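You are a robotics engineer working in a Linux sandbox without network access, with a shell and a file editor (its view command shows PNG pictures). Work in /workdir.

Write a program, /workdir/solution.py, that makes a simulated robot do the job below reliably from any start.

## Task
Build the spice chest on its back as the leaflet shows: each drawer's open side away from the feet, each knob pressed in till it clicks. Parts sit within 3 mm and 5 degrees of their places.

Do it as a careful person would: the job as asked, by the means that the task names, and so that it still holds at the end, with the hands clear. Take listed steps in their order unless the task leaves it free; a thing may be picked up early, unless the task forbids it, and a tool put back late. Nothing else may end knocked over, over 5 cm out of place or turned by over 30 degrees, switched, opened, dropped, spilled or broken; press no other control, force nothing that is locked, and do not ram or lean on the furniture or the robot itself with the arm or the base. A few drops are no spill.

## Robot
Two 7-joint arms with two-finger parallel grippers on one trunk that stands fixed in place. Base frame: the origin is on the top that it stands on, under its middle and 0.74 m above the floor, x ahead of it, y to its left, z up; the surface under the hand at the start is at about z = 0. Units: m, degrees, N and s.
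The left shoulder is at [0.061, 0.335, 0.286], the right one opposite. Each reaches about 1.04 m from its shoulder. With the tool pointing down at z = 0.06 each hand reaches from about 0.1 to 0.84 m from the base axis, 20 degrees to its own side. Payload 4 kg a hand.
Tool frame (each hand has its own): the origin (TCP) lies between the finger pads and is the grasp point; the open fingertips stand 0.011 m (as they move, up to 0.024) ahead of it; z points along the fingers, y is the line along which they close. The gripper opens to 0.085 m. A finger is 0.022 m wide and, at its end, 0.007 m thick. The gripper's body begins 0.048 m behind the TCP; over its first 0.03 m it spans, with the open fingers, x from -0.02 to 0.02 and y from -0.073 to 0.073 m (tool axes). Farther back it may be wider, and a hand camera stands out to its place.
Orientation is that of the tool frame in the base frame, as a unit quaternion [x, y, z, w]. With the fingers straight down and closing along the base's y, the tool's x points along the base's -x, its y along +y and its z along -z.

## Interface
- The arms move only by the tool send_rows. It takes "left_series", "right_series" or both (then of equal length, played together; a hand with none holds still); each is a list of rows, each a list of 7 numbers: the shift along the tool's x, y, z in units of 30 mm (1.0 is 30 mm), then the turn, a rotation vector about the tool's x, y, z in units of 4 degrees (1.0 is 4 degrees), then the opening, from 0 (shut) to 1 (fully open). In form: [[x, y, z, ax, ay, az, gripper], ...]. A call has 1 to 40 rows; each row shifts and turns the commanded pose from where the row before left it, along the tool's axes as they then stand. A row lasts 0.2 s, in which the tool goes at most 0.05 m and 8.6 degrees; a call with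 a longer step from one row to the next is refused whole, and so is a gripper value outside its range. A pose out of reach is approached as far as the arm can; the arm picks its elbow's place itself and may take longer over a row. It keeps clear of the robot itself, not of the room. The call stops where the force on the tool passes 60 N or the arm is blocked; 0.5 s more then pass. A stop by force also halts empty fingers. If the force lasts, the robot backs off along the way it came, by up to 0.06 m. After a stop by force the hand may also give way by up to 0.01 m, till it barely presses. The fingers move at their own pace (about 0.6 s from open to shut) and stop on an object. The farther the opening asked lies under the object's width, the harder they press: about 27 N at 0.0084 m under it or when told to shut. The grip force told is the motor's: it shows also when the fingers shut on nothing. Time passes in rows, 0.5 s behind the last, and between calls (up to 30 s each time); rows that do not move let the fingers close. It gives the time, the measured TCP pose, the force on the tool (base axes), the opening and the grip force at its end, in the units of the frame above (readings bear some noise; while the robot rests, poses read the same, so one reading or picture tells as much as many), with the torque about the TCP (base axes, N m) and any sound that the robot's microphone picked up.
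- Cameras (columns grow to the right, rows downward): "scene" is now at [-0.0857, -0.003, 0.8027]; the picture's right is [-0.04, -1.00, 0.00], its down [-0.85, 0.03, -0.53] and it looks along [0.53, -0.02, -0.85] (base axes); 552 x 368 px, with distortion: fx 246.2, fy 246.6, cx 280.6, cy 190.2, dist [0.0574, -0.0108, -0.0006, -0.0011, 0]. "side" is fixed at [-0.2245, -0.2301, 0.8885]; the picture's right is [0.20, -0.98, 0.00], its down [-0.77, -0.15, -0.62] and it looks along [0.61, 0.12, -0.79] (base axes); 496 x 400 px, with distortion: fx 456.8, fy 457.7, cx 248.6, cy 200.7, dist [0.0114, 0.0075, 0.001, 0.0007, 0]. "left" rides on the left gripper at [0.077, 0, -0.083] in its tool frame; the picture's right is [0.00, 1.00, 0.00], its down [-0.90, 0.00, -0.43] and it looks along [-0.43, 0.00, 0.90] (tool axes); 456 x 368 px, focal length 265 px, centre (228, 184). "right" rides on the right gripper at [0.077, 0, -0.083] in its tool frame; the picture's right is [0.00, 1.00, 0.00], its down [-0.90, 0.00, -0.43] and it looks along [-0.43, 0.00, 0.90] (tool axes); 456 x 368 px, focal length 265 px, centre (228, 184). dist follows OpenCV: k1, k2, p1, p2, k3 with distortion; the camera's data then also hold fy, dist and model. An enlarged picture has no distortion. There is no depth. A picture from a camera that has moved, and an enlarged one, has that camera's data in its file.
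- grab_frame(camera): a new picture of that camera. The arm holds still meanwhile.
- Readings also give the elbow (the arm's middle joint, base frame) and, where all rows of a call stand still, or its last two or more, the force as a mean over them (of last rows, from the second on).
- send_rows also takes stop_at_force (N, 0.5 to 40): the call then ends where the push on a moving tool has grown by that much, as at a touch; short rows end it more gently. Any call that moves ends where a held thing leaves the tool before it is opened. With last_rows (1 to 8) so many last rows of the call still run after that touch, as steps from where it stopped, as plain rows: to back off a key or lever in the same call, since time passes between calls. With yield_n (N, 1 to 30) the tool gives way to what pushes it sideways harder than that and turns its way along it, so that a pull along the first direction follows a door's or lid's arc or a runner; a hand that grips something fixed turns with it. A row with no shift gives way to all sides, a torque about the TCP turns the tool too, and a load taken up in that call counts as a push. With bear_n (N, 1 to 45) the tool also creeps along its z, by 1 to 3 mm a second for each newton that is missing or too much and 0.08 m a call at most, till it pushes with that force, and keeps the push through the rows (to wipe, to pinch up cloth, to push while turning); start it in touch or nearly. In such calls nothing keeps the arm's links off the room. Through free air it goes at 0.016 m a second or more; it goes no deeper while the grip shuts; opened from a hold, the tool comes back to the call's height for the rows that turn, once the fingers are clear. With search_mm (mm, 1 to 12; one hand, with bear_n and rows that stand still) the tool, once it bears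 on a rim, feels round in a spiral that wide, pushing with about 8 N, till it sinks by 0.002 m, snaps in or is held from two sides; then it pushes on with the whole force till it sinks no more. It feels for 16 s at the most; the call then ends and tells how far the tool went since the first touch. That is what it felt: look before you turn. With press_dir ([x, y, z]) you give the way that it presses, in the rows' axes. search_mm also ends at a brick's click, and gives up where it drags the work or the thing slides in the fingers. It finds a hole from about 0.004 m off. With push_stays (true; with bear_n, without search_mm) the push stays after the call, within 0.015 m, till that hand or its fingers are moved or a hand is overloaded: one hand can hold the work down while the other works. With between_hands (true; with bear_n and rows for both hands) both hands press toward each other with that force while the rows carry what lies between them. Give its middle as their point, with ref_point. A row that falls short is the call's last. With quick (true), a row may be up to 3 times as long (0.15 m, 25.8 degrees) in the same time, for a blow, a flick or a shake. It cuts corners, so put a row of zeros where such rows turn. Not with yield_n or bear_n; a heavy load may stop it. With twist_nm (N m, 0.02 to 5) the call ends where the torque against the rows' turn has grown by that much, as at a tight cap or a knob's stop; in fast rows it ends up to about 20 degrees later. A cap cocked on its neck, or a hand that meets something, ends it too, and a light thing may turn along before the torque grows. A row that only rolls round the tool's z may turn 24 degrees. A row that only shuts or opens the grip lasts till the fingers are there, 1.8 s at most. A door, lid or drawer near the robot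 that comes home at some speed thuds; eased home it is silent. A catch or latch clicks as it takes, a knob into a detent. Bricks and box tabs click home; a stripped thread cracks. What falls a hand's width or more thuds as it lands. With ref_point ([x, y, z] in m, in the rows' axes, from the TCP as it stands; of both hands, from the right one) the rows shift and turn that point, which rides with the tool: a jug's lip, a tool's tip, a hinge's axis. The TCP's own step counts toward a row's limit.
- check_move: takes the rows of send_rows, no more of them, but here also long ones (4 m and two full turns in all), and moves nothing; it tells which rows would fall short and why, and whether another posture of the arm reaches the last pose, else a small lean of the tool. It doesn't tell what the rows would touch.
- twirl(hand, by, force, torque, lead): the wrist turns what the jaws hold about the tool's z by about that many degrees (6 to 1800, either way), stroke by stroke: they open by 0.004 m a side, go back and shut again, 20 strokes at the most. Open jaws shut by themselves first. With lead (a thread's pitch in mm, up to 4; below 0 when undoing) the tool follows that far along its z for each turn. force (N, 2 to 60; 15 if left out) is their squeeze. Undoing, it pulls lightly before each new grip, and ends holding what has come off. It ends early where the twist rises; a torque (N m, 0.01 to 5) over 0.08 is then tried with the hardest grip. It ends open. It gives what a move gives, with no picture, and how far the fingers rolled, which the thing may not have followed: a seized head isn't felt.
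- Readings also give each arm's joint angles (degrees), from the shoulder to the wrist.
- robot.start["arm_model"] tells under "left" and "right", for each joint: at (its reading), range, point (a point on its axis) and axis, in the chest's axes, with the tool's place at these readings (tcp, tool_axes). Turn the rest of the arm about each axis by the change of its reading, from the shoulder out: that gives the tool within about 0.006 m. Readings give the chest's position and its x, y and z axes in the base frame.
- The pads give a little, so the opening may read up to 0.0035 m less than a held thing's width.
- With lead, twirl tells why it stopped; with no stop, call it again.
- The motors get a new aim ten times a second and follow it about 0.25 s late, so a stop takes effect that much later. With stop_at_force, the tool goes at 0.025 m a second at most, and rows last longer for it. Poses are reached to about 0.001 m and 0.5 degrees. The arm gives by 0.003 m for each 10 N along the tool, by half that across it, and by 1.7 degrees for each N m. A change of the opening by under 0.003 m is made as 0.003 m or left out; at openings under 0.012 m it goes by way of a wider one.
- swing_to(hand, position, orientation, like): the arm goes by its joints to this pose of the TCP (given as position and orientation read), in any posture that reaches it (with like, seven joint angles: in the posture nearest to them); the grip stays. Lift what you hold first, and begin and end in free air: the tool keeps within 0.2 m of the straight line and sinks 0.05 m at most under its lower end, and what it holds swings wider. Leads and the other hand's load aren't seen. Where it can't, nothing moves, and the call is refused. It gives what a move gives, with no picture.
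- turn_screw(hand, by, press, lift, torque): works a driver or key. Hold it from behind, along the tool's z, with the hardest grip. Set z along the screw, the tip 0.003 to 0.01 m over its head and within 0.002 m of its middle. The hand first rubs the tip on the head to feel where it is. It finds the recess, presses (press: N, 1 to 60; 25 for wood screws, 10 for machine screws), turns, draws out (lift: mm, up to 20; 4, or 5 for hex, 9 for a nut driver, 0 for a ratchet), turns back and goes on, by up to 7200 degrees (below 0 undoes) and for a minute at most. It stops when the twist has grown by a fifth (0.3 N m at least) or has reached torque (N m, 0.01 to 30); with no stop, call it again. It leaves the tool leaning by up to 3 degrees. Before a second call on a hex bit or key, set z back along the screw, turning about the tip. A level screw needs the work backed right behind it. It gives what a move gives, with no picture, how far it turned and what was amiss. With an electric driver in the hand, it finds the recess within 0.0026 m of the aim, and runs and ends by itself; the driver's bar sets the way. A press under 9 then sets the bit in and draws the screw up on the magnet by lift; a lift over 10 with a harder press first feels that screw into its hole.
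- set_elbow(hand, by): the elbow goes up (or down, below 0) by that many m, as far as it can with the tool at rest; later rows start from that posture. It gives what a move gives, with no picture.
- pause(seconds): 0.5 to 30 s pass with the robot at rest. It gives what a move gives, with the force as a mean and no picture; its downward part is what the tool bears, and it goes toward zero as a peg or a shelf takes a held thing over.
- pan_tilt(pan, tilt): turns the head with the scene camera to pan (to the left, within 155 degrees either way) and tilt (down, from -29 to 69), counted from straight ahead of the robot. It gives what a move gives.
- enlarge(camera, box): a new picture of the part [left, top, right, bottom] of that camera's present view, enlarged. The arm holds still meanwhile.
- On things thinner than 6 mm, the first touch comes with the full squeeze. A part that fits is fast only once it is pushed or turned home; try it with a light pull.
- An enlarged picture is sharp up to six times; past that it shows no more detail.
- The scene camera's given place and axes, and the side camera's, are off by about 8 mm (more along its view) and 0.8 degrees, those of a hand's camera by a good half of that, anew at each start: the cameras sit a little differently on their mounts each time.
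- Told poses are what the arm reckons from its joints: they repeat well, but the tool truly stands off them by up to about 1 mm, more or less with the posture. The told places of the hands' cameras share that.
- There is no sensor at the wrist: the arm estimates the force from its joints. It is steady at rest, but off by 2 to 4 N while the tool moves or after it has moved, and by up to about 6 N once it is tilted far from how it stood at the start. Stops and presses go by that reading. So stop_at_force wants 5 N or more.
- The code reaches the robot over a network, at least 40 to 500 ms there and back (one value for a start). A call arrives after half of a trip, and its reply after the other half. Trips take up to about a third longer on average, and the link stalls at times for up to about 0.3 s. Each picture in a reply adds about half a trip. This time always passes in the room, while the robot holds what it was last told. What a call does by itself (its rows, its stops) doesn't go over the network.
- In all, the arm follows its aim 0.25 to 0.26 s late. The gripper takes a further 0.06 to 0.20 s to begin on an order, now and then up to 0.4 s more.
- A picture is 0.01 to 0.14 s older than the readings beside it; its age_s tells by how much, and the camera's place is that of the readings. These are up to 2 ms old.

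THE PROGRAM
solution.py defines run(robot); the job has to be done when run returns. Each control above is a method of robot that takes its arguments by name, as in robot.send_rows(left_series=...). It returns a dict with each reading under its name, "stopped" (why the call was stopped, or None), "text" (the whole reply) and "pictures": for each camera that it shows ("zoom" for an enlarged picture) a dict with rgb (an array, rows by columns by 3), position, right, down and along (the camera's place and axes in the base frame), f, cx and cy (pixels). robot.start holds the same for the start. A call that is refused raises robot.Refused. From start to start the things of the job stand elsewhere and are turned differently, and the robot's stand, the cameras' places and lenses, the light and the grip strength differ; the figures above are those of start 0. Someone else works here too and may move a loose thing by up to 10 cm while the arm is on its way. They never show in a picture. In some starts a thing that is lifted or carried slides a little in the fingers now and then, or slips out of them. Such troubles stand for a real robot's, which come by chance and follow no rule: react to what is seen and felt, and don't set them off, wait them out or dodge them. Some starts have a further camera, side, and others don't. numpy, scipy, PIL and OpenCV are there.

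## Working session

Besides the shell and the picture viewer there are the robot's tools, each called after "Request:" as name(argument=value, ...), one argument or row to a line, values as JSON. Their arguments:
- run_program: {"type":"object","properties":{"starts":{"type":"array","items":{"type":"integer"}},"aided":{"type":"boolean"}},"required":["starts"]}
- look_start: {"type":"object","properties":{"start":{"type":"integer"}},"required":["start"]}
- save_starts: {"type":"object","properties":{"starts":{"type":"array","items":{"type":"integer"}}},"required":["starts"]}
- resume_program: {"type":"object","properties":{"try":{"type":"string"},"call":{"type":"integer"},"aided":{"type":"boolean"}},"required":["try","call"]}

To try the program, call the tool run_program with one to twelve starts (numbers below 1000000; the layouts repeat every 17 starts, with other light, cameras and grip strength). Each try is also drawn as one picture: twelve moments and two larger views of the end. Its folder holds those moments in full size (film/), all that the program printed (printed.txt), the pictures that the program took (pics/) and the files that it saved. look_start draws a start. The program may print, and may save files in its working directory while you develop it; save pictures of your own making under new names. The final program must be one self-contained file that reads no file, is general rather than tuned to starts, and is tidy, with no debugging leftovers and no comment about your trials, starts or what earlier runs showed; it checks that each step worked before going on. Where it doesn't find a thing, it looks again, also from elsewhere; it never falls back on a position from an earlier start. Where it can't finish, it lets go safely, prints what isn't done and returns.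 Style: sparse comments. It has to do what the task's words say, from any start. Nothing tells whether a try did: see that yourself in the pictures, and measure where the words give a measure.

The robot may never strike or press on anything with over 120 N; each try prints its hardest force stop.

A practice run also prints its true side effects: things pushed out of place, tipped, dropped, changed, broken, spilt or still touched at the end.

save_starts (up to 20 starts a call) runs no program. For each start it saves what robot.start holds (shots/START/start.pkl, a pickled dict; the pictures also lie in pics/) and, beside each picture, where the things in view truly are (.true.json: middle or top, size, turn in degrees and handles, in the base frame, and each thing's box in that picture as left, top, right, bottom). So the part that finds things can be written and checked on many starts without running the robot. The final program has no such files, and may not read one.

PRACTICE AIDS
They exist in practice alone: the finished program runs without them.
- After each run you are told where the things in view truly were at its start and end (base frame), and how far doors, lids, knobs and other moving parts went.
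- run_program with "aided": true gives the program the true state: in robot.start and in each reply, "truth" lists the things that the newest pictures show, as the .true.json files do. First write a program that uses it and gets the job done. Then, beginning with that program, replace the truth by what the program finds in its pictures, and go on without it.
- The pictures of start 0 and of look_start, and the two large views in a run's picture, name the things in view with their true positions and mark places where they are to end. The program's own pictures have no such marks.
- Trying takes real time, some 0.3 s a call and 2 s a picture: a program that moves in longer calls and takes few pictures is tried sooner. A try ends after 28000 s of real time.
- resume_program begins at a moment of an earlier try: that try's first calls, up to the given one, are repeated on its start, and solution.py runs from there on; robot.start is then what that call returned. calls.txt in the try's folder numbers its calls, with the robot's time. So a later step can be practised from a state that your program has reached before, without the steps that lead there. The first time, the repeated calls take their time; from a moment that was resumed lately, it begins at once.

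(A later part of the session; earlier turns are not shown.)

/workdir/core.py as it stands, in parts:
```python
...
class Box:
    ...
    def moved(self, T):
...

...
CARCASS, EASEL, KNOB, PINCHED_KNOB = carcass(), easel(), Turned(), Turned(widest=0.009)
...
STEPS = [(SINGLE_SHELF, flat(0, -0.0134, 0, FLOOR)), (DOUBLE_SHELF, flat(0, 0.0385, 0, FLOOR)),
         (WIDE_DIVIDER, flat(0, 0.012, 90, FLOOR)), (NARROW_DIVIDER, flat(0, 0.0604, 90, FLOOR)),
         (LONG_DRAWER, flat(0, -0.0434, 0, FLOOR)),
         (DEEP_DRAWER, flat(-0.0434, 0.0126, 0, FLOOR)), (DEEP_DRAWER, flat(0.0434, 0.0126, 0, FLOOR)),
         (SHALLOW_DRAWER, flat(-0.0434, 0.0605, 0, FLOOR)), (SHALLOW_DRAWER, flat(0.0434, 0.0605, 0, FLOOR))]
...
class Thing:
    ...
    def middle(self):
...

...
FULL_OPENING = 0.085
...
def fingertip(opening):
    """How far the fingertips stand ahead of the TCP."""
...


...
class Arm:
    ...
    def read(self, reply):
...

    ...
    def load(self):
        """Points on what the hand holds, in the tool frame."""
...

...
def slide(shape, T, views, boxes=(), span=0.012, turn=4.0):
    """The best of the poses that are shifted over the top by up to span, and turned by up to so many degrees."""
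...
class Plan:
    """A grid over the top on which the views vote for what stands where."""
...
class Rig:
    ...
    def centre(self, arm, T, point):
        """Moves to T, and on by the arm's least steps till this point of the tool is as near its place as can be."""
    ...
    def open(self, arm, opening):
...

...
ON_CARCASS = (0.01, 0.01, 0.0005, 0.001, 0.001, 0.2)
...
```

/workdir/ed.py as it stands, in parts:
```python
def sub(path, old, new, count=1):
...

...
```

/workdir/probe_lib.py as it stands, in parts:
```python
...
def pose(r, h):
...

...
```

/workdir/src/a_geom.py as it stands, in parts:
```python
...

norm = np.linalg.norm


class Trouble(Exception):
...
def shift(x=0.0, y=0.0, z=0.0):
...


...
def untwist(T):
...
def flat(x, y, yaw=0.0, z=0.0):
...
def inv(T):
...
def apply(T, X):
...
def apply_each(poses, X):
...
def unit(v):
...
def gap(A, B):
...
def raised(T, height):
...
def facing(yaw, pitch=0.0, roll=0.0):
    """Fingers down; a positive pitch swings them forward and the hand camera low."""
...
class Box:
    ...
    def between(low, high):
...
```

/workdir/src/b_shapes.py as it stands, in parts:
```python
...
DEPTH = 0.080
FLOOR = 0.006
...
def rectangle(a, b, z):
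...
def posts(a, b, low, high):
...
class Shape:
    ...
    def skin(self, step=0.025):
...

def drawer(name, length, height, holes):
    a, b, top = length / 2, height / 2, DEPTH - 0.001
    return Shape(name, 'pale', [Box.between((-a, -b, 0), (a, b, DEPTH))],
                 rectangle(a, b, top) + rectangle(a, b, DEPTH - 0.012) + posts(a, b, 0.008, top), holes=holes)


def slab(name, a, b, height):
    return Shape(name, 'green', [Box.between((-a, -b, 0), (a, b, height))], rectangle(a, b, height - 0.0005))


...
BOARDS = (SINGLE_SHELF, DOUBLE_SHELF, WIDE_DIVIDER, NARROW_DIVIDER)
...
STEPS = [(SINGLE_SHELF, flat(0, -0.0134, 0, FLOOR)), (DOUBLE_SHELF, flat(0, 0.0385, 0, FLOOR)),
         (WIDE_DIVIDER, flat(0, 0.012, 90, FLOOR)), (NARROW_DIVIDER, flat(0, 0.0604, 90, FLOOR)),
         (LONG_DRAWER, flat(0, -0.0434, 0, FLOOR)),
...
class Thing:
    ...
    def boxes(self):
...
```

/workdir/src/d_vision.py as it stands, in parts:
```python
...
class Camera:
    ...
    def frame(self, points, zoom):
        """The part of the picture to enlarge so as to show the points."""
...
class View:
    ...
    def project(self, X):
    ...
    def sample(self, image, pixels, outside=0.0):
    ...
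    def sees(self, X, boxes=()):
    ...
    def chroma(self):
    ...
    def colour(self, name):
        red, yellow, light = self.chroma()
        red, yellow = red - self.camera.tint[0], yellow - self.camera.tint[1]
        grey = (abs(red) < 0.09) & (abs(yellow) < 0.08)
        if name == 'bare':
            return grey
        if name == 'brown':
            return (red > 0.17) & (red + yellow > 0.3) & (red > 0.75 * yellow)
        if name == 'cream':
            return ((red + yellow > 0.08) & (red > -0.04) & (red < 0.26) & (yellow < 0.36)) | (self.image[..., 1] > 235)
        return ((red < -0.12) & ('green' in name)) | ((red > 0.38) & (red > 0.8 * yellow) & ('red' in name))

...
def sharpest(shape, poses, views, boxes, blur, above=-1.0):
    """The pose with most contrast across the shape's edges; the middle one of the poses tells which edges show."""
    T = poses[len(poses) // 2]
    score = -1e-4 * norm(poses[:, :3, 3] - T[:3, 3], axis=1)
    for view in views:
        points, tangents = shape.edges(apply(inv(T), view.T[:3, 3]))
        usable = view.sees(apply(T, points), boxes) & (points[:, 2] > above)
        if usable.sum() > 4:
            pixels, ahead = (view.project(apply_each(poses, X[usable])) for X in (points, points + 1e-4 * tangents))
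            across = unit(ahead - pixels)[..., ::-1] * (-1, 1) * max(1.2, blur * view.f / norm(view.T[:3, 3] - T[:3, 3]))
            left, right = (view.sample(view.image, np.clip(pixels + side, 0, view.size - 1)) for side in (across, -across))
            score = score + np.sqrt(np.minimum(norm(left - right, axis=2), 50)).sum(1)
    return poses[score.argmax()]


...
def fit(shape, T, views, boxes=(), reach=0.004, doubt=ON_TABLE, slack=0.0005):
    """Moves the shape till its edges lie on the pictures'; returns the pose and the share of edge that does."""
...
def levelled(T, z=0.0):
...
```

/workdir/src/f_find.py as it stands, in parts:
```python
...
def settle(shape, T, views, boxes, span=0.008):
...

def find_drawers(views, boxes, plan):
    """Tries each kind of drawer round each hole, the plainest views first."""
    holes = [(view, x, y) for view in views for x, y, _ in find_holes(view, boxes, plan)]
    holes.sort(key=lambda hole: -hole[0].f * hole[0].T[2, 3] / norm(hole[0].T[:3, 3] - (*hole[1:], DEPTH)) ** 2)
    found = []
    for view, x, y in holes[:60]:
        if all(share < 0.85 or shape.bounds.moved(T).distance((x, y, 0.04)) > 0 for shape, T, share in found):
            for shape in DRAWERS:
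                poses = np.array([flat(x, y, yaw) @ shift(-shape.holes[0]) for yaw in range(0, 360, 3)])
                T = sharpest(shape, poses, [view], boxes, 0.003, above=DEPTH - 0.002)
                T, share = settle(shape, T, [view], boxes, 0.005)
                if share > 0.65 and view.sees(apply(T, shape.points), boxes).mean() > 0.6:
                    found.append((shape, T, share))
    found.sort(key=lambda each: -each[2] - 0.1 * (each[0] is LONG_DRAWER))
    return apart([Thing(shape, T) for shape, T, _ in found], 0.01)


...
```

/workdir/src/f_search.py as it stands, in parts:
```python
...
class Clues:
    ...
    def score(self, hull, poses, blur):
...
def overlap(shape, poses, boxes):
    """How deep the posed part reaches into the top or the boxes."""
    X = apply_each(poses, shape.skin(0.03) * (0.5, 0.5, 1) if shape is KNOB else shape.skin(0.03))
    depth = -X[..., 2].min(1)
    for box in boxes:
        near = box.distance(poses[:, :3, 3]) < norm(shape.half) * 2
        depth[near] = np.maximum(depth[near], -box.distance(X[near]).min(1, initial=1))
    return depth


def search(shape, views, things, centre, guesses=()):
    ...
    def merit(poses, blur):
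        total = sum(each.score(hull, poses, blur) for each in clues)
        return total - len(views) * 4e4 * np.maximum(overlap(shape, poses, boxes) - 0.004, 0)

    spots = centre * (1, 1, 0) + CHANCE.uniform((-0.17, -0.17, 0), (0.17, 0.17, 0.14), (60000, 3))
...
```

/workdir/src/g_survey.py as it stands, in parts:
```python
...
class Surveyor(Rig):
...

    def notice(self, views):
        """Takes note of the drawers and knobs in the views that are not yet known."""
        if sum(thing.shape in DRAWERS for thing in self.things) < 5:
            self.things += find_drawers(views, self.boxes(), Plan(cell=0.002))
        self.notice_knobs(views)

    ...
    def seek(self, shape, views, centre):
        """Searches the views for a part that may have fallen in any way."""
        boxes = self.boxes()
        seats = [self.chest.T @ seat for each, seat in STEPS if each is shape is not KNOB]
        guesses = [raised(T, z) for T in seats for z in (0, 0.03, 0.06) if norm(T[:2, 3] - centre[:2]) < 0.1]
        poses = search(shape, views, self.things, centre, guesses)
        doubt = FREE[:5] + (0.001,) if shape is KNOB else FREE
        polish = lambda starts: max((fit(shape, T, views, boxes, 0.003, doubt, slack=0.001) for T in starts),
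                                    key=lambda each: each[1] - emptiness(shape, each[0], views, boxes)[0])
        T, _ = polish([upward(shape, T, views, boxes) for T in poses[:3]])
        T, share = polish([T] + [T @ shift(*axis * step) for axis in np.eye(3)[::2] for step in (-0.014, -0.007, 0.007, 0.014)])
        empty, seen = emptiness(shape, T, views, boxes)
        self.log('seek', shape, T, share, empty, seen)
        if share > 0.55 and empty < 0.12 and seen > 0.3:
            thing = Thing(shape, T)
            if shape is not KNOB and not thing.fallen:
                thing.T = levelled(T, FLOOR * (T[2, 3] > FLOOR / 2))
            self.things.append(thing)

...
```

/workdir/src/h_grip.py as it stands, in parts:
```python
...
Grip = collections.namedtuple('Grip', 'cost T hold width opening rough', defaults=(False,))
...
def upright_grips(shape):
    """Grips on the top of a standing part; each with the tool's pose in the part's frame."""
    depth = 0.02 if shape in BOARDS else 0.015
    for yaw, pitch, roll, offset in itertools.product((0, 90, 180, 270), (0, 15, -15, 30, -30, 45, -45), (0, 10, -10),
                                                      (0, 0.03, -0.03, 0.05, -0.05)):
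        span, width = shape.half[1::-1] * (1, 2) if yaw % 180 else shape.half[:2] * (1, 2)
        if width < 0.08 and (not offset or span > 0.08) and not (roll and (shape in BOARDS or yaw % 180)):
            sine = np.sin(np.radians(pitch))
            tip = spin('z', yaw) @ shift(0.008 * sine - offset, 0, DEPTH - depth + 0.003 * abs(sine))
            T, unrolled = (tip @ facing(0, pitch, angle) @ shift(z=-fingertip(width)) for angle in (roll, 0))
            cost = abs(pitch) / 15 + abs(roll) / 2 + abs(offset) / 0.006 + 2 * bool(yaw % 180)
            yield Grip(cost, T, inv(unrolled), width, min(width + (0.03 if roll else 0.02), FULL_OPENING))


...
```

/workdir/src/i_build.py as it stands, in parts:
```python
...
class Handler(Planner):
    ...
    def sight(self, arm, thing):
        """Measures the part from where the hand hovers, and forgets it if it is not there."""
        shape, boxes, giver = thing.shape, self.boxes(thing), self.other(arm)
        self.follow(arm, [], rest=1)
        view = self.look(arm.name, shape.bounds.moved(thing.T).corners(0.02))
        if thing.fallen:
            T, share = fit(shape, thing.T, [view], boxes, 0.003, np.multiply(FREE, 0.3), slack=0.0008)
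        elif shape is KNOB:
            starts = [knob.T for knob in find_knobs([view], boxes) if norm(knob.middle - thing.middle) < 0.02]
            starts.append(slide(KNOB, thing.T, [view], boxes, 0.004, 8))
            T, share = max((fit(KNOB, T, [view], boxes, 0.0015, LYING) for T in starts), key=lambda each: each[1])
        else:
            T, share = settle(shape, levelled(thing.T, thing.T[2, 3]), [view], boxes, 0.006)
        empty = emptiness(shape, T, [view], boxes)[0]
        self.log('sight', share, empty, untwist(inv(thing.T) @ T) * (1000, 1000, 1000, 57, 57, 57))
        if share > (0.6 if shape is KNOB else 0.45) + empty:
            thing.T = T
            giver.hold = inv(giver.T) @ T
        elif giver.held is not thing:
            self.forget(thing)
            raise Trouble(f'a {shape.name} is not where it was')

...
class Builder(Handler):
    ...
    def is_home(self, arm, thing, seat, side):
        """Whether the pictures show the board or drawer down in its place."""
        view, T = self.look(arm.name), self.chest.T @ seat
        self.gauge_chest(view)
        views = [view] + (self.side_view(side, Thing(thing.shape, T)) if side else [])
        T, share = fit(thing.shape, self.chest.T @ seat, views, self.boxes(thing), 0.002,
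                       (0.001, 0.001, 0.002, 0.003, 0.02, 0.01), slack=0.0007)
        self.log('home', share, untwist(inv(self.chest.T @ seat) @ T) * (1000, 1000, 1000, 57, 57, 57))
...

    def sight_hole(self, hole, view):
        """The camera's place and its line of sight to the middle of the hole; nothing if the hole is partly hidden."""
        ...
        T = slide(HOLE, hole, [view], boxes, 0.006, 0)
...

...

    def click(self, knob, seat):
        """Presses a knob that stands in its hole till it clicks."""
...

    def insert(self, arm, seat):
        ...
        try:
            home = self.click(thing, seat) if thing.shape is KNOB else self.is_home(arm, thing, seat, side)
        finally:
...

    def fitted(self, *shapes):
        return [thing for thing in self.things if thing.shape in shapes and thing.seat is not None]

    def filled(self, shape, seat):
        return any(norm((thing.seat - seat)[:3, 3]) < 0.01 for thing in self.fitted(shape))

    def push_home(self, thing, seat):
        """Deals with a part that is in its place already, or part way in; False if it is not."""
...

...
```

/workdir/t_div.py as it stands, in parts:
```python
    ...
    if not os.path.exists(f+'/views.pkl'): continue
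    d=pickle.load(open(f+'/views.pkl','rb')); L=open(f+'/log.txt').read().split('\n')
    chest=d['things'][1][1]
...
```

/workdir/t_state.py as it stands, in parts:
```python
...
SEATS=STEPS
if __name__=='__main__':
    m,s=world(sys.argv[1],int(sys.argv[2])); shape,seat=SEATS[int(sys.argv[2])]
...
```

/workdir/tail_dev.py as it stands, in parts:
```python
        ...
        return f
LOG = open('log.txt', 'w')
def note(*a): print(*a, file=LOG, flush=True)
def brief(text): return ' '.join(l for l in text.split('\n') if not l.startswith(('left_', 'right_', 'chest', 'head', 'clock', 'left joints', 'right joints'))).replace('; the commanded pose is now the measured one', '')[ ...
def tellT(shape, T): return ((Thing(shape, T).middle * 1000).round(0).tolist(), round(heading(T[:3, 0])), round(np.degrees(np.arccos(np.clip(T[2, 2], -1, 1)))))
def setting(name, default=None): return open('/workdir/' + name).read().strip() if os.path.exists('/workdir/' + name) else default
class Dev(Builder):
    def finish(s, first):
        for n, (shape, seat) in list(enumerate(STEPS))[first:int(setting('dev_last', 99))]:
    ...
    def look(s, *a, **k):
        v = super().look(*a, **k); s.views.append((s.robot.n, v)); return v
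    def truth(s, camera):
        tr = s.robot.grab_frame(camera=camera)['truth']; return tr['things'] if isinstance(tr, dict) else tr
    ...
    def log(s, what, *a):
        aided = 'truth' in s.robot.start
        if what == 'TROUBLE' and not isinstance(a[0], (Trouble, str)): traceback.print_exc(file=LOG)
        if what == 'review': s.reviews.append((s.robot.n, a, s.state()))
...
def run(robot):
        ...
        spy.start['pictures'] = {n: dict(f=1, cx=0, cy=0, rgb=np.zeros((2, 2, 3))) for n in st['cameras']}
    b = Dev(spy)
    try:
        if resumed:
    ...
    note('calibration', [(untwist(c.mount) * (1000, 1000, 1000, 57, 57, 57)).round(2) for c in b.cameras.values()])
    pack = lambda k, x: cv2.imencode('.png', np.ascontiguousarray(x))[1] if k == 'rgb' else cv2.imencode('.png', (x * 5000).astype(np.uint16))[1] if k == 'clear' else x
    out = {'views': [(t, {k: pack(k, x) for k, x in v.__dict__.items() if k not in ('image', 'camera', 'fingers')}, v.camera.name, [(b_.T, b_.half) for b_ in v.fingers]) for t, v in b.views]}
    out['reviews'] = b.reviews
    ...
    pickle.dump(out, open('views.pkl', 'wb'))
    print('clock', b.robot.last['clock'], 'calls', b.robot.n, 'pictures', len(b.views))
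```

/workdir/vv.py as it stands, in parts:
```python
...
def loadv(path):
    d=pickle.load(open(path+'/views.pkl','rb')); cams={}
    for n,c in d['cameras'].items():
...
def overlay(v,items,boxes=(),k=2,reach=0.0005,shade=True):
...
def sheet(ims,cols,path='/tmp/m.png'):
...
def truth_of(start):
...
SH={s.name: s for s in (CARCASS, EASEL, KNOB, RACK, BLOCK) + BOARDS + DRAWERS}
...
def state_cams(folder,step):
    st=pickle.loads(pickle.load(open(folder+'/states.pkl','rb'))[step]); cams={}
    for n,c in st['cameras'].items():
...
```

```bash
cd /workdir && cat > /tmp/e.py <<'E'
import sys; sys.path.insert(0,'/workdir')
from ed import *
between('b_shapes.py','def drawer(name','def slab(','''class Drawer(Shape):
    def __init__(self, name, length, height, holes):
        a, b, top = length / 2, height / 2, DEPTH - 0.001
        segments = rectangle(a, b, top) + rectangle(a, b, DEPTH - 0.012) + posts(a, b, 0.008, top)
        super().__init__(name, 'pale', [Box.between((-a, -b, 0), (a, b, DEPTH))], segments, holes=holes)
        self.flanks = np.c_[np.sign(self.points[:, :2]) * (abs(self.points[:, :2]) > self.half[:2] - 1e-6),
                            self.points[:, 2] > top - 1e-6]
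        self.front = self.skin(0.008) * (0.8, 0.8, 1)
        self.front = self.front[self.front[:, 2] > top]

    def edges(self, eye):
        seen = (unit(eye - self.points) * self.flanks).max(1) > 0.03
        return self.points[seen], self.tangents[seen]


''')
for n in ('long','deep','shallow'): sub('b_shapes.py',f"= drawer('{n}",f"= Drawer('{n}")
sub('b_shapes.py','flat(0, 0.012, 90, FLOOR)','flat(0, 0.0124, 90, FLOOR)')
sub('h_grip.py','''            T, unrolled = (tip @ facing(0, pitch, angle) @ shift(z=-fingertip(width)) for angle in (roll, 0))
''','''            T, settled = (tip @ facing(0, pitch, angle) @ shift(z=-fingertip(width)) for angle in (roll, roll / 2))
''')
sub('h_grip.py','''            yield Grip(cost, T, inv(unrolled), width, min(width + (0.03 if roll else 0.02), FULL_OPENING))
''','''            opening = min(width + (0.03 if roll else 0.02), FULL_OPENING)
            yield Grip(cost, T, inv(settled), width + 0.002 * bool(roll), opening, bool(roll))
''')
sub('h_grip.py','''each with the tool's pose in the part's frame."""''','''each with the tool's pose in the part's frame. Rolled ones only shift it."""''')
between('d_vision.py','''            pixels, ahead = (view.project(apply_each''','''    return poses[score.argmax()]''','''            X, reach = points[usable], max(1.2, blur * view.f / norm(view.T[:3, 3] - T[:3, 3]))
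            for some in np.array_split(np.arange(len(poses)), len(poses) // 500 + 1):
                pixels, ahead = (view.project(apply_each(poses[some], Y)) for Y in (X, X + 1e-4 * tangents[usable]))
                across = unit(ahead - pixels)[..., ::-1] * (-reach, reach)
                left, right = (view.sample(view.image, np.clip(pixels + side, 0, view.size - 1)) for side in (across, -across))
                score[some] += np.sqrt(np.minimum(norm(left - right, axis=2), 50)).sum(1)
''')
sub('d_vision.py','''        red, yellow, light = self.chroma()
        red, yellow = red''','''        red, yellow, _ = self.chroma()
        red, yellow = red''')
sub('f_find.py','''def find_drawers(''','''def shows_front(shape, T, views, boxes):
    """Whether the views show a drawer's cream front at this pose."""
    X = apply(T, shape.front)
    cream = [view.sample(view.colour('cream').astype(np.float32), view.project(X)[None])[0][view.sees(X, boxes)]
             for view in views]
    return np.concatenate(cream).sum() > 0.75 * max(sum(map(len, cream)), 10)


def find_seated(shape, T, views, boxes):
    """Whether the views show the board or drawer down in this place."""
    found, share = fit(shape, T, views, boxes, 0.002, (0.001, 0.001, 0.002, 0.003, 0.02, 0.01), slack=0.0007)
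    LOG('home', share, untwist(inv(T) @ found) * (1000, 1000, 1000, 57, 57, 57))  #dev
    in_place = share > 0.55 and max(np.divide(gap(T, found), (0.0025, 2))) < 1
    return in_place and (shape in BOARDS or shows_front(shape, found, views, boxes))


def find_drawers(''')
sub('f_find.py','''                if share > 0.65 and view.sees(apply(T, shape.points), boxes).mean() > 0.6:
                    found.append((shape, T, share))
''','''                if share > 0.7 and view.sees(apply(T, shape.points), boxes).mean() > 0.6:
                    found += [(shape, T, share)] * bool(shows_front(shape, T, [view], boxes))
''')
between('i_build.py','''        T, share = fit(thing.shape, self.chest.T @ seat, views''','''    def sight_hole(''','''        return find_seated(thing.shape, self.chest.T @ seat, views, self.boxes(thing))

''')
sub('i_build.py','''T, share = settle(shape, levelled(thing.T, thing.T[2, 3]), [view], boxes, 0.006)''','''T, share = settle(shape, levelled(thing.T, thing.T[2, 3]), [view], boxes, 0.006 if shape in BOARDS else 0.012)''')
sub('i_build.py','def click(self, knob, seat)','def click(self, seat)')
sub('i_build.py','self.click(thing, seat)','self.click(seat)')
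sub('f_search.py','''        return total - len(views) * 4e4 * np.maximum(overlap(shape, poses, boxes) - 0.004, 0)
''','''        depth = overlap(shape, poses, boxes)
        return total - len(views) * (4e4 * np.maximum(depth - 0.004, 0) + 4e3 * np.maximum(-depth - 0.025, 0))
''')
sub('f_search.py','''"""How deep the posed part reaches into the top or the boxes."""''','''"""How deep the posed part reaches into the top or the boxes; below 0 if it floats."""''')
sub('g_survey.py','''        guesses = [raised(T, z) for T in seats for z in (0, 0.03, 0.06) if norm(T[:2, 3] - centre[:2]) < 0.1]
''','''        seats = [T for T in seats if norm(T[:2, 3] - centre[:2]) < 0.1 and not self.filled(shape, inv(self.chest.T) @ T)]
        for T in seats:
            if find_seated(shape, T, views, boxes):
                return self.things.append(Thing(shape, T))
        guesses = [raised(T, z) for T in seats for z in (0, 0.03, 0.06)]
''')
sub('g_survey.py','''        if share > 0.55 and empty < 0.12 and seen > 0.3:''','''        if share > 0.55 and empty < 0.12 and seen > 0.3 and overlap(shape, T[None], boxes)[0] > -0.015:''')
between('i_build.py','    def fitted(self','    def push_home(','')
sub('g_survey.py','''    def notice(self, views):''','''    def fitted(self, *shapes):
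        return [thing for thing in self.things if thing.shape in shapes and thing.seat is not None]

    def filled(self, shape, seat):
        return any(norm((thing.seat - seat)[:3, 3]) < 0.01 for thing in self.fitted(shape))

    def notice(self, views):''')
sub('a_geom.py','''norm = np.linalg.norm
''','''norm = np.linalg.norm
LOG = lambda *a: None  #dev
''')
sub('/workdir/tail_dev.py','LOG = open(','LOGFILE = open(')
s=open('/workdir/tail_dev.py').read().replace('file=LOG,','file=LOGFILE,').replace('file=LOG)','file=LOGFILE)')
s=s.replace('''v = super().look(*a, **k); s.views.append((s.robot.n, v)); return v''','''v = super().look(*a, **k)
        s.views.append((s.robot.n, {k: pack(k, x) for k, x in v.__dict__.items() if k not in ('image', 'camera', 'fingers')}, v.camera.name, [(b_.T, b_.half) for b_ in v.fingers])); return v''')
a=s.index('    pack = lambda'); b=s.index("    out = {'views'"); pk=s[a:b]; c=s.index('\n',b)
s=s[:a]+"    out = {'views': b.views}"+s[c:]
s=s.replace('class Dev(Builder):',pk.strip()+'\nclass Dev(Builder):').replace('    b = Dev(spy)\n','    b = Dev(spy); globals()["LOG"] = b.log\n')
s=s.replace("'pictures', len(b.views))","'pictures', len(b.views), 'MB', __import__('resource').getrusage(0).ru_maxrss // 1024)")
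open('/workdir/tail_dev.py','w').write(s)
E
python3 /tmp/e.py; python3 final.py; ./build.sh tail_dev.py; cat t_det.py | head -40
```

```text
2335 lines; longest 135
from vv import *
np.set_printoptions(suppress=True,linewidth=170)
def err(th,truth):
    key={'rack':'single','knob block':'single','knob':'turned'}.get(th.shape.name,th.shape.name[:6])
    c=[t for t in truth if t['name'].startswith(key) or (key=='double' and t['name'].startswith('single'))]
    t=min(c,key=lambda t:norm(th.middle[:2]-t['centre'][:2]))
    return t,f"{th.shape.name[:6]}{((th.middle[:2]-t['centre'][:2])*1000).round().astype(int)}"+('' if key=='turned' else f"{(heading(th.T[:3,0])-t['yaw']+90)%180-90:.0f}")
for run in sys.argv[1:]:
    d,c,V=loadv(run); truth=d.get('truth') or truth_of(int(run.split('start')[1])); t0=time.time()
    S=[v for v in V[2:] if v.tag=='survey']; things=[Thing(CARCASS,d['chest']),Thing(EASEL,d['easel'])]
    B=lambda *o:[b for t in things if t not in o for b in t.boxes()]
    plan=Plan()
    for n,W in (('scene',V[:1]),('right',V[6:10]),('left',V[12:16])): c[n].learn_tint(W,B() if n!='scene' else ())
    print(run,[np.round(k.tint.astype(float),2).tolist() for k in c.values()])
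    block=find_green(BLOCK,S,B(),plan); things+=[block]
    rack=find_green(RACK,S,B(),plan)
    R=[v for v in V if v.tag=='rack']
    t0_=[t for t in truth if t["name"].startswith("single")][0]; rack.T=settle(RACK,flat(*t0_["centre"][:2],t0_["yaw"]),R or S,B())[0]; boards,q=find_boards(rack.T,R or S,B()+rack.boxes()); things+=boards+[rack]
    D=find_drawers(S,B(),Plan(cell=.002)); things+=D
    K=find_knobs(S,B()); things+=K
    print('   ',round(time.time()-t0,1),'s',*[err(t,truth)[1] for t in D+[rack]+boards+K],'boards',round(q,2),'knobs',len(K))
    out=[]
    for b in boards[:2]:
        t=err(b,truth)[0]
        for side in (1,-1):
            true=t['name'].startswith('double') or side*np.cos(np.radians(heading(b.T[:3,0])-t['yaw']))>0
            out.append(('G' if true else 'plain',[round(float(x),2) for x in (grooved(b,side,v,B(b)) for v in R) if x is not None]))
    print('   ',out); out=[]
    for b in D:
        t=err(b,truth)[0]
        for side in (1,-1):
            true=side*np.cos(np.radians(heading(b.T[:3,0])-t['yaw']))>0
            for v in V:
                if v.tag=='drawer' and norm(v.project(b.middle)-v.size/2)<120:
                    T,q=fit(b.shape,b.T,[v],B(b),.003); x=hollow(Thing(b.shape,T),side,v,B(b))
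                    if x is not None: out.append(f"{'O' if true else 'c'}{x:.2f}({q:.2f})")
    print('   ',*out)
    ims=[overlay(v,[(t.shape,t.T) for t in things[1:]],k=1,reach=.001) for v in S[:4]+S[8:10]+S[14:]+R+[v for v in V if v.tag=='drawer'][:1]]
    sheet(ims,4,'/tmp/d_'+run.split('start')[1]+'.png')
```

```bash
cd /workdir && cat > t_dr.py <<'E'
from vv import *
import re,core
def loadsome(path,keep):
    d=pickle.load(open(path+'/views.pkl','rb')); d['views']=[v for v in d['views'] if keep(v[0])]
    pickle.dump(d,open(f'/tmp/views{os.getpid()}.pkl','wb')); os.makedirs(f'/tmp/v{os.getpid()}',exist_ok=True); os.replace(f'/tmp/views{os.getpid()}.pkl',f'/tmp/v{os.getpid()}/views.pkl')
    return loadv(f'/tmp/v{os.getpid()}')
if __name__=='__main__':
  for f in sys.argv[1:]:
    if not os.path.exists(f+'/states.pkl') or not os.path.exists(f+'/views.pkl'): continue
    S={k:pickle.loads(v) for k,v in pickle.load(open(f+'/states.pkl','rb')).items()}
    if 0 not in S: continue
    L=open(f+'/log.txt').read()
    homes=[int(m) for m in re.findall(r'\[(\d+) \d+s\] home',L)]
    d,cams,V=loadsome(f,lambda n:n<80 or n in homes)
    truth=[t for t in truth_of(int(f.split('start')[1])) if 'drawer' in t['name']]
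    things=[Thing(SH[n],t['T']) for n,t in S[0]['things'][:2]]; B=[b for t in things for b in t.boxes()]
    D=find_drawers(V[2:19],B,Plan(cell=.002)); out=[]
    for th in D:
        t=min(truth,key=lambda t:norm(th.middle[:2]-t['centre'][:2])); e=norm(th.middle[:2]-t['centre'][:2])*1000
        out.append(f"{e:.0f}"+('' if t['name'][:4]==th.shape.name[:4] else 'KIND'))
    res=[]; fp=[]
    core.LOG=lambda w,sh,*a: res.append(round(float(sh),2))
    for k in range(9):
        if k+1 not in S: continue
        tags=[n for n in homes if S[k]['n']<n<=S[k+1]['n']]
        if not tags: continue
        v=[v for v in V if v.tag==tags[-1]][-1]
        things=[Thing(SH[n],t['T']) for n,t in S[k]['things'] if t['seat'] is not None or n=='carcass']; B=[b for t in things for b in t.boxes()]
        chest,sh=fit(CARCASS,slide(CARCASS,things[0].T,[v],(),0.006,2),[v],(),0.002,ON_CARCASS)
        B=[b.moved(chest@inv(things[0].T)) for b in B]
        if not find_seated(STEPS[k][0],chest@STEPS[k][1],[v],B): res[-1]=('NO',res[-1])
        for j in range(k+1,9):
            if find_seated(STEPS[j][0],chest@STEPS[j][1],[v],B+[STEPS[k][0].bounds.moved(chest@STEPS[k][1])]): fp.append((k,j,res[-1]))
            res.pop()
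    print(f[5:],len(D),*out,'|',*res,'| FP',fp,flush=True)
E
export OPENBLAS_NUM_THREADS=1; (python3 t_dr.py runs/024_* runs/025_* > /tmp/a.txt 2>&1 &  python3 t_dr.py runs/026_* runs/028_* > /tmp/b.txt 2>&1; wait); cat /tmp/a.txt /tmp/b.txt
```

```text
024_start1 5 1 1 1 0 1 | 1.0 1.0 0.69 0.67 0.96 0.94 0.91 0.93 ('NO', 0.96) | FP [(0, 2, 0.96), (0, 3, 0.76), (1, 2, 0.82), (1, 3, 1.0)]
024_start10 5 1 0 1 1 2 | 1.0 1.0 0.94 0.88 0.97 1.0 0.92 0.93 0.94 | FP [(0, 2, 0.92), (0, 3, 0.96), (1, 2, 0.74), (1, 3, 1.0)]
024_start4 5 0 1 1 14 2 | 0.94 1.0 0.91 0.67 0.87 0.92 0.94 0.68 ('NO', 1.0) | FP []
024_start9 5 0 1 1 3 0 | 0.92 0.98 0.94 0.92 0.89 0.92 1.0 ('NO', 0.94) 0.61 | FP []
025_start11 5 1 1 1 1 1 | 1.0 1.0 0.88 0.86 0.96 0.91 1.0 0.95 0.66 | FP [(0, 2, 0.94), (0, 3, 0.88), (1, 2, 0.7), (1, 3, 1.0)]
025_start12 5 0 1 1 0 1 | 0.92 1.0 0.67 0.88 0.99 0.94 1.0 0.99 0.97 | FP []
025_start13 5 2 1 2 2 1 | 1.0 1.0 0.96 0.67 0.97 1.0 0.88 ('NO', 1.0) 0.99 | FP []
025_start14 5 1 0 1 1 1 | 0.87 1.0 0.72 0.96 0.87 0.91 0.94 0.91 ('NO', 0.89) | FP []
025_start15 5 1 1 1 1 1 | 0.95 0.9 0.96 0.69 0.88 0.89 0.89 0.97 0.89 | FP []
025_start16 5 1 1 2 1 2 | 0.98 0.9 0.88 0.83 0.91 0.92 0.87 0.93 0.89 | FP []
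026_start19 5 2 1 2 1 1 | 0.98 0.98 0.89 0.94 0.72 0.85 0.92 0.79 0.78 | FP [(0, 2, 0.63), (0, 3, 0.6), (1, 2, 0.67), (1, 3, 0.97)]
026_start20 4 1 2 1 1 | 0.86 0.91 0.83 0.96 0.89 0.9 0.91 0.9 0.9 | FP []
026_start28 5 1 1 1 1 1 | 0.98 0.99 0.96 0.88 0.8 0.86 0.99 0.92 0.94 | FP [(0, 2, 0.94), (0, 3, 0.88), (1, 2, 0.73), (1, 3, 1.0)]
026_start29 5 1 1 1 1 2 | 1.0 0.9 0.89 0.69 0.92 0.88 0.98 ('NO', 0.89) 0.99 | FP [(1, 2, 0.56)]
028_start32 5 2 1 0 0 0 | 0.99 1.0 0.93 0.75 0.83 0.91 0.98 0.89 0.79 | FP []
028_start33 6 2 3 3 3 4 393 | 0.95 0.98 0.67 0.86 0.84 0.9 0.95 0.82 ('NO', 0.88) | FP []
028_start35 5 1 0 1 0 0 | 1.0 0.99 0.94 0.67 0.82 0.95 0.9 1.0 0.9 | FP [(0, 2, 0.78), (0, 3, 0.76), (1, 2, 0.73), (1, 3, 1.0)]
028_start36 5 2 1 3 2 1 | 1.0 1.0 1.0 1.0 0.86 1.0 0.91 0.85 ('NO', 0.9) | FP [(0, 2, 0.94), (0, 3, 0.88), (1, 2, 0.74), (1, 3, 1.0)]
028_start37 5 2 0 2 1 2 | 0.98 1.0 0.96 0.75 0.94 0.95 0.93 ('NO', 0.99) | FP []
028_start38 5 1 1 1 1 1 | 0.88 1.0 0.85 0.69 0.91 0.91 0.92 ('NO', 0.93) 0.78 | FP []
028_start39 5 0 1 0 1 1 | 0.9 1.0 0.88 0.96 0.91 0.94 1.0 0.96 0.96 | FP [(1, 2, 1.0), (1, 3, 0.73)]
```

```bash
cd /workdir && cat > t_tmp.py <<'E'
from t_dr import *
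ims=[]
for f in ['runs/024_start1','runs/024_start4','runs/024_start9','runs/028_start33','runs/028_start36','runs/026_start28','runs/028_start39','runs/026_start19']:
    S={k:pickle.loads(v) for k,v in pickle.load(open(f+'/states.pkl','rb')).items()}
    L=open(f+'/log.txt').read()
    homes=[int(m) for m in re.findall(r'\[(\d+) \d+s\] home',L)]
    d,cams,V=loadsome(f,lambda n:n<80 or n in homes or n+1 in homes)
    if '33' in f:
        things=[Thing(SH[n],t['T']) for n,t in S[0]['things'][:2]]; B=[b for t in things for b in t.boxes()]
        for v in V[2:19]:
            for th in find_drawers([v],B,Plan(cell=.002)):
                if th.middle[0]>.7: ims.append(overlay(v,[(th.shape,th.T)],k=2))
    res=[]; core.LOG=lambda w,sh,*a: res.append((round(float(sh),2),a[0].round(1).tolist()))
    for k in range(9):
        tags=[n for n in homes if S[k]['n']<n<=S[k+1]['n']]
        if not tags: continue
        for v in [v for v in V if tags[-1]-(k<4)<=v.tag<=tags[-1]]:
            things=[Thing(SH[n],t['T']) for n,t in S[k]['things'] if t['seat'] is not None or n=='carcass']; B=[b for t in things for b in t.boxes()]
            chest,sh=fit(CARCASS,slide(CARCASS,things[0].T,[v],(),0.006,2),[v],(),0.002,ON_CARCASS)
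            B=[b.moved(chest@inv(things[0].T)) for b in B]
            if k>3:
                if not find_seated(STEPS[k][0],chest@STEPS[k][1],[v],B): print(f,k,res[-1],shows_front(STEPS[k][0],chest@STEPS[k][1],[v],B))
                continue
            out=[]
            for j in range(4):
                shape,seat=STEPS[j]; x=np.linspace(-.8,.8,21)*shape.half[0]
                P=[apply(chest@seat,np.c_[x,0*x+y,0*x+DEPTH]) for y in (0,-.0065,.0065)]
                ok=np.all([v.sees(X) for X in P],0)
                l=[v.sample(v.chroma()[2],v.project(X)[None])[0][ok] for X in P]
                out.append(('Y' if j<=k else 'n')+(f'{np.median(l[0]-l[1]):.2f}/{np.median(l[0]-l[2]):.2f}' if ok.sum()>4 else '-'))
            if k in (1,3): print(f[9:],k,v.camera.name,*out)
sheet(ims,2)
E
OPENBLAS_NUM_THREADS=1 python3 t_tmp.py
```

```text
start1 1 left Y2.30/0.41 Y1.35/2.55 n-0.01/0.03 n-0.01/0.05
start1 1 right Y0.73/1.02 Y0.66/1.16 n-0.28/-0.26 n-0.13/-0.19
start1 3 left Y0.55/2.57 Y0.70/2.99 Y2.59/1.14 Y2.18/1.17
start1 3 right Y1.26/0.54 Y1.24/0.88 Y2.69/0.17 Y2.96/0.26
runs/024_start1 8 (0.96, [-0.3, 0.0, -3.3, -0.0, -0.7, 0.1]) True
start4 1 left Y1.51/0.42 Y1.60/1.82 n-0.00/0.04 n-0.05/-0.05
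start4 1 right Y0.97/0.34 Y1.26/0.64 n-0.03/0.01 n0.00/0.02
start4 3 left Y0.72/0.47 Y1.54/0.71 Y1.18/1.30 Y1.15/1.76
start4 3 right Y1.75/0.64 Y1.22/1.05 Y0.32/1.40 Y0.31/1.92
runs/024_start4 8 (1.0, [-0.2, 0.3, -2.9, -0.0, -0.6, -0.1]) True
start9 1 left Y1.35/0.58 Y1.89/1.57 n0.14/-0.03 n0.09/-0.03
start9 1 right Y1.03/0.50 Y1.15/0.59 n-0.26/-0.30 n-0.27/-0.28
start9 3 left Y1.24/1.98 Y0.56/2.62 Y2.51/1.33 Y1.36/1.51
start9 3 right Y1.37/0.84 Y1.82/1.00 Y2.54/0.85 Y1.76/0.80
runs/024_start9 7 (0.94, [0.4, 0.3, -2.9, -0.0, 0.1, -0.2]) True
start33 1 left Y2.04/0.36 Y1.24/2.42 n-0.02/0.09 n0.01/0.02
start33 1 right Y1.11/0.29 Y1.80/0.60 n0.00/-0.02 n0.02/0.01
start33 3 left Y- Y2.33/0.60 Y0.80/1.44 Y1.24/1.95
start33 3 right Y2.09/0.48 Y1.67/0.94 Y0.54/1.97 Y0.58/2.52
runs/028_start33 8 (0.88, [0.4, 0.0, -2.8, -0.0, 0.7, 0.0]) True
start36 1 left Y0.80/0.60 Y1.12/1.34 n-0.07/0.06 n-0.05/0.01
start36 1 right Y0.36/1.05 Y0.36/0.85 n-0.38/-0.39 n-0.32/-0.32
start36 3 right Y1.04/0.69 Y1.89/0.83 Y1.24/1.46 Y1.63/1.74
start36 3 left Y1.58/0.86 Y1.86/1.02 Y1.67/0.87 Y1.79/0.95
runs/028_start36 8 (0.9, [-0.3, -0.1, -2.8, 0.0, -0.8, -0.0]) True
start28 1 left Y1.21/0.62 Y0.97/2.43 n0.00/0.06 n-0.01/0.13
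start28 1 right Y0.31/1.07 Y0.39/1.21 n-0.26/-0.24 n-0.20/-0.18
start28 3 left Y- Y2.59/0.75 Y1.43/1.41 Y1.67/1.71
start28 3 right Y1.14/0.72 Y1.20/1.14 Y0.64/1.49 Y0.69/1.67
start39 1 left Y0.92/0.53 Y1.07/1.12 n0.12/-0.01 n0.08/-0.02
start39 1 right Y1.08/0.45 Y1.00/0.59 n-0.46/-0.42 n-0.45/-0.48
start39 3 left Y- Y2.32/0.72 Y1.41/1.20 Y1.65/1.46
start39 3 right Y1.06/0.55 Y1.09/0.66 Y0.95/0.27 Y1.13/0.31
start19 1 left Y2.04/0.04 Y2.32/2.50 n0.02/0.00 n0.01/-0.00
start19 1 right Y0.70/2.18 Y0.73/1.49 n-0.92/-0.97 n-1.05/-1.06
start19 3 left Y0.71/2.66 Y0.85/2.82 Y2.34/2.74 Y1.43/2.65
start19 3 right Y0.53/1.12 Y0.76/1.01 Y-0.09/1.86 Y-0.04/2.00
```

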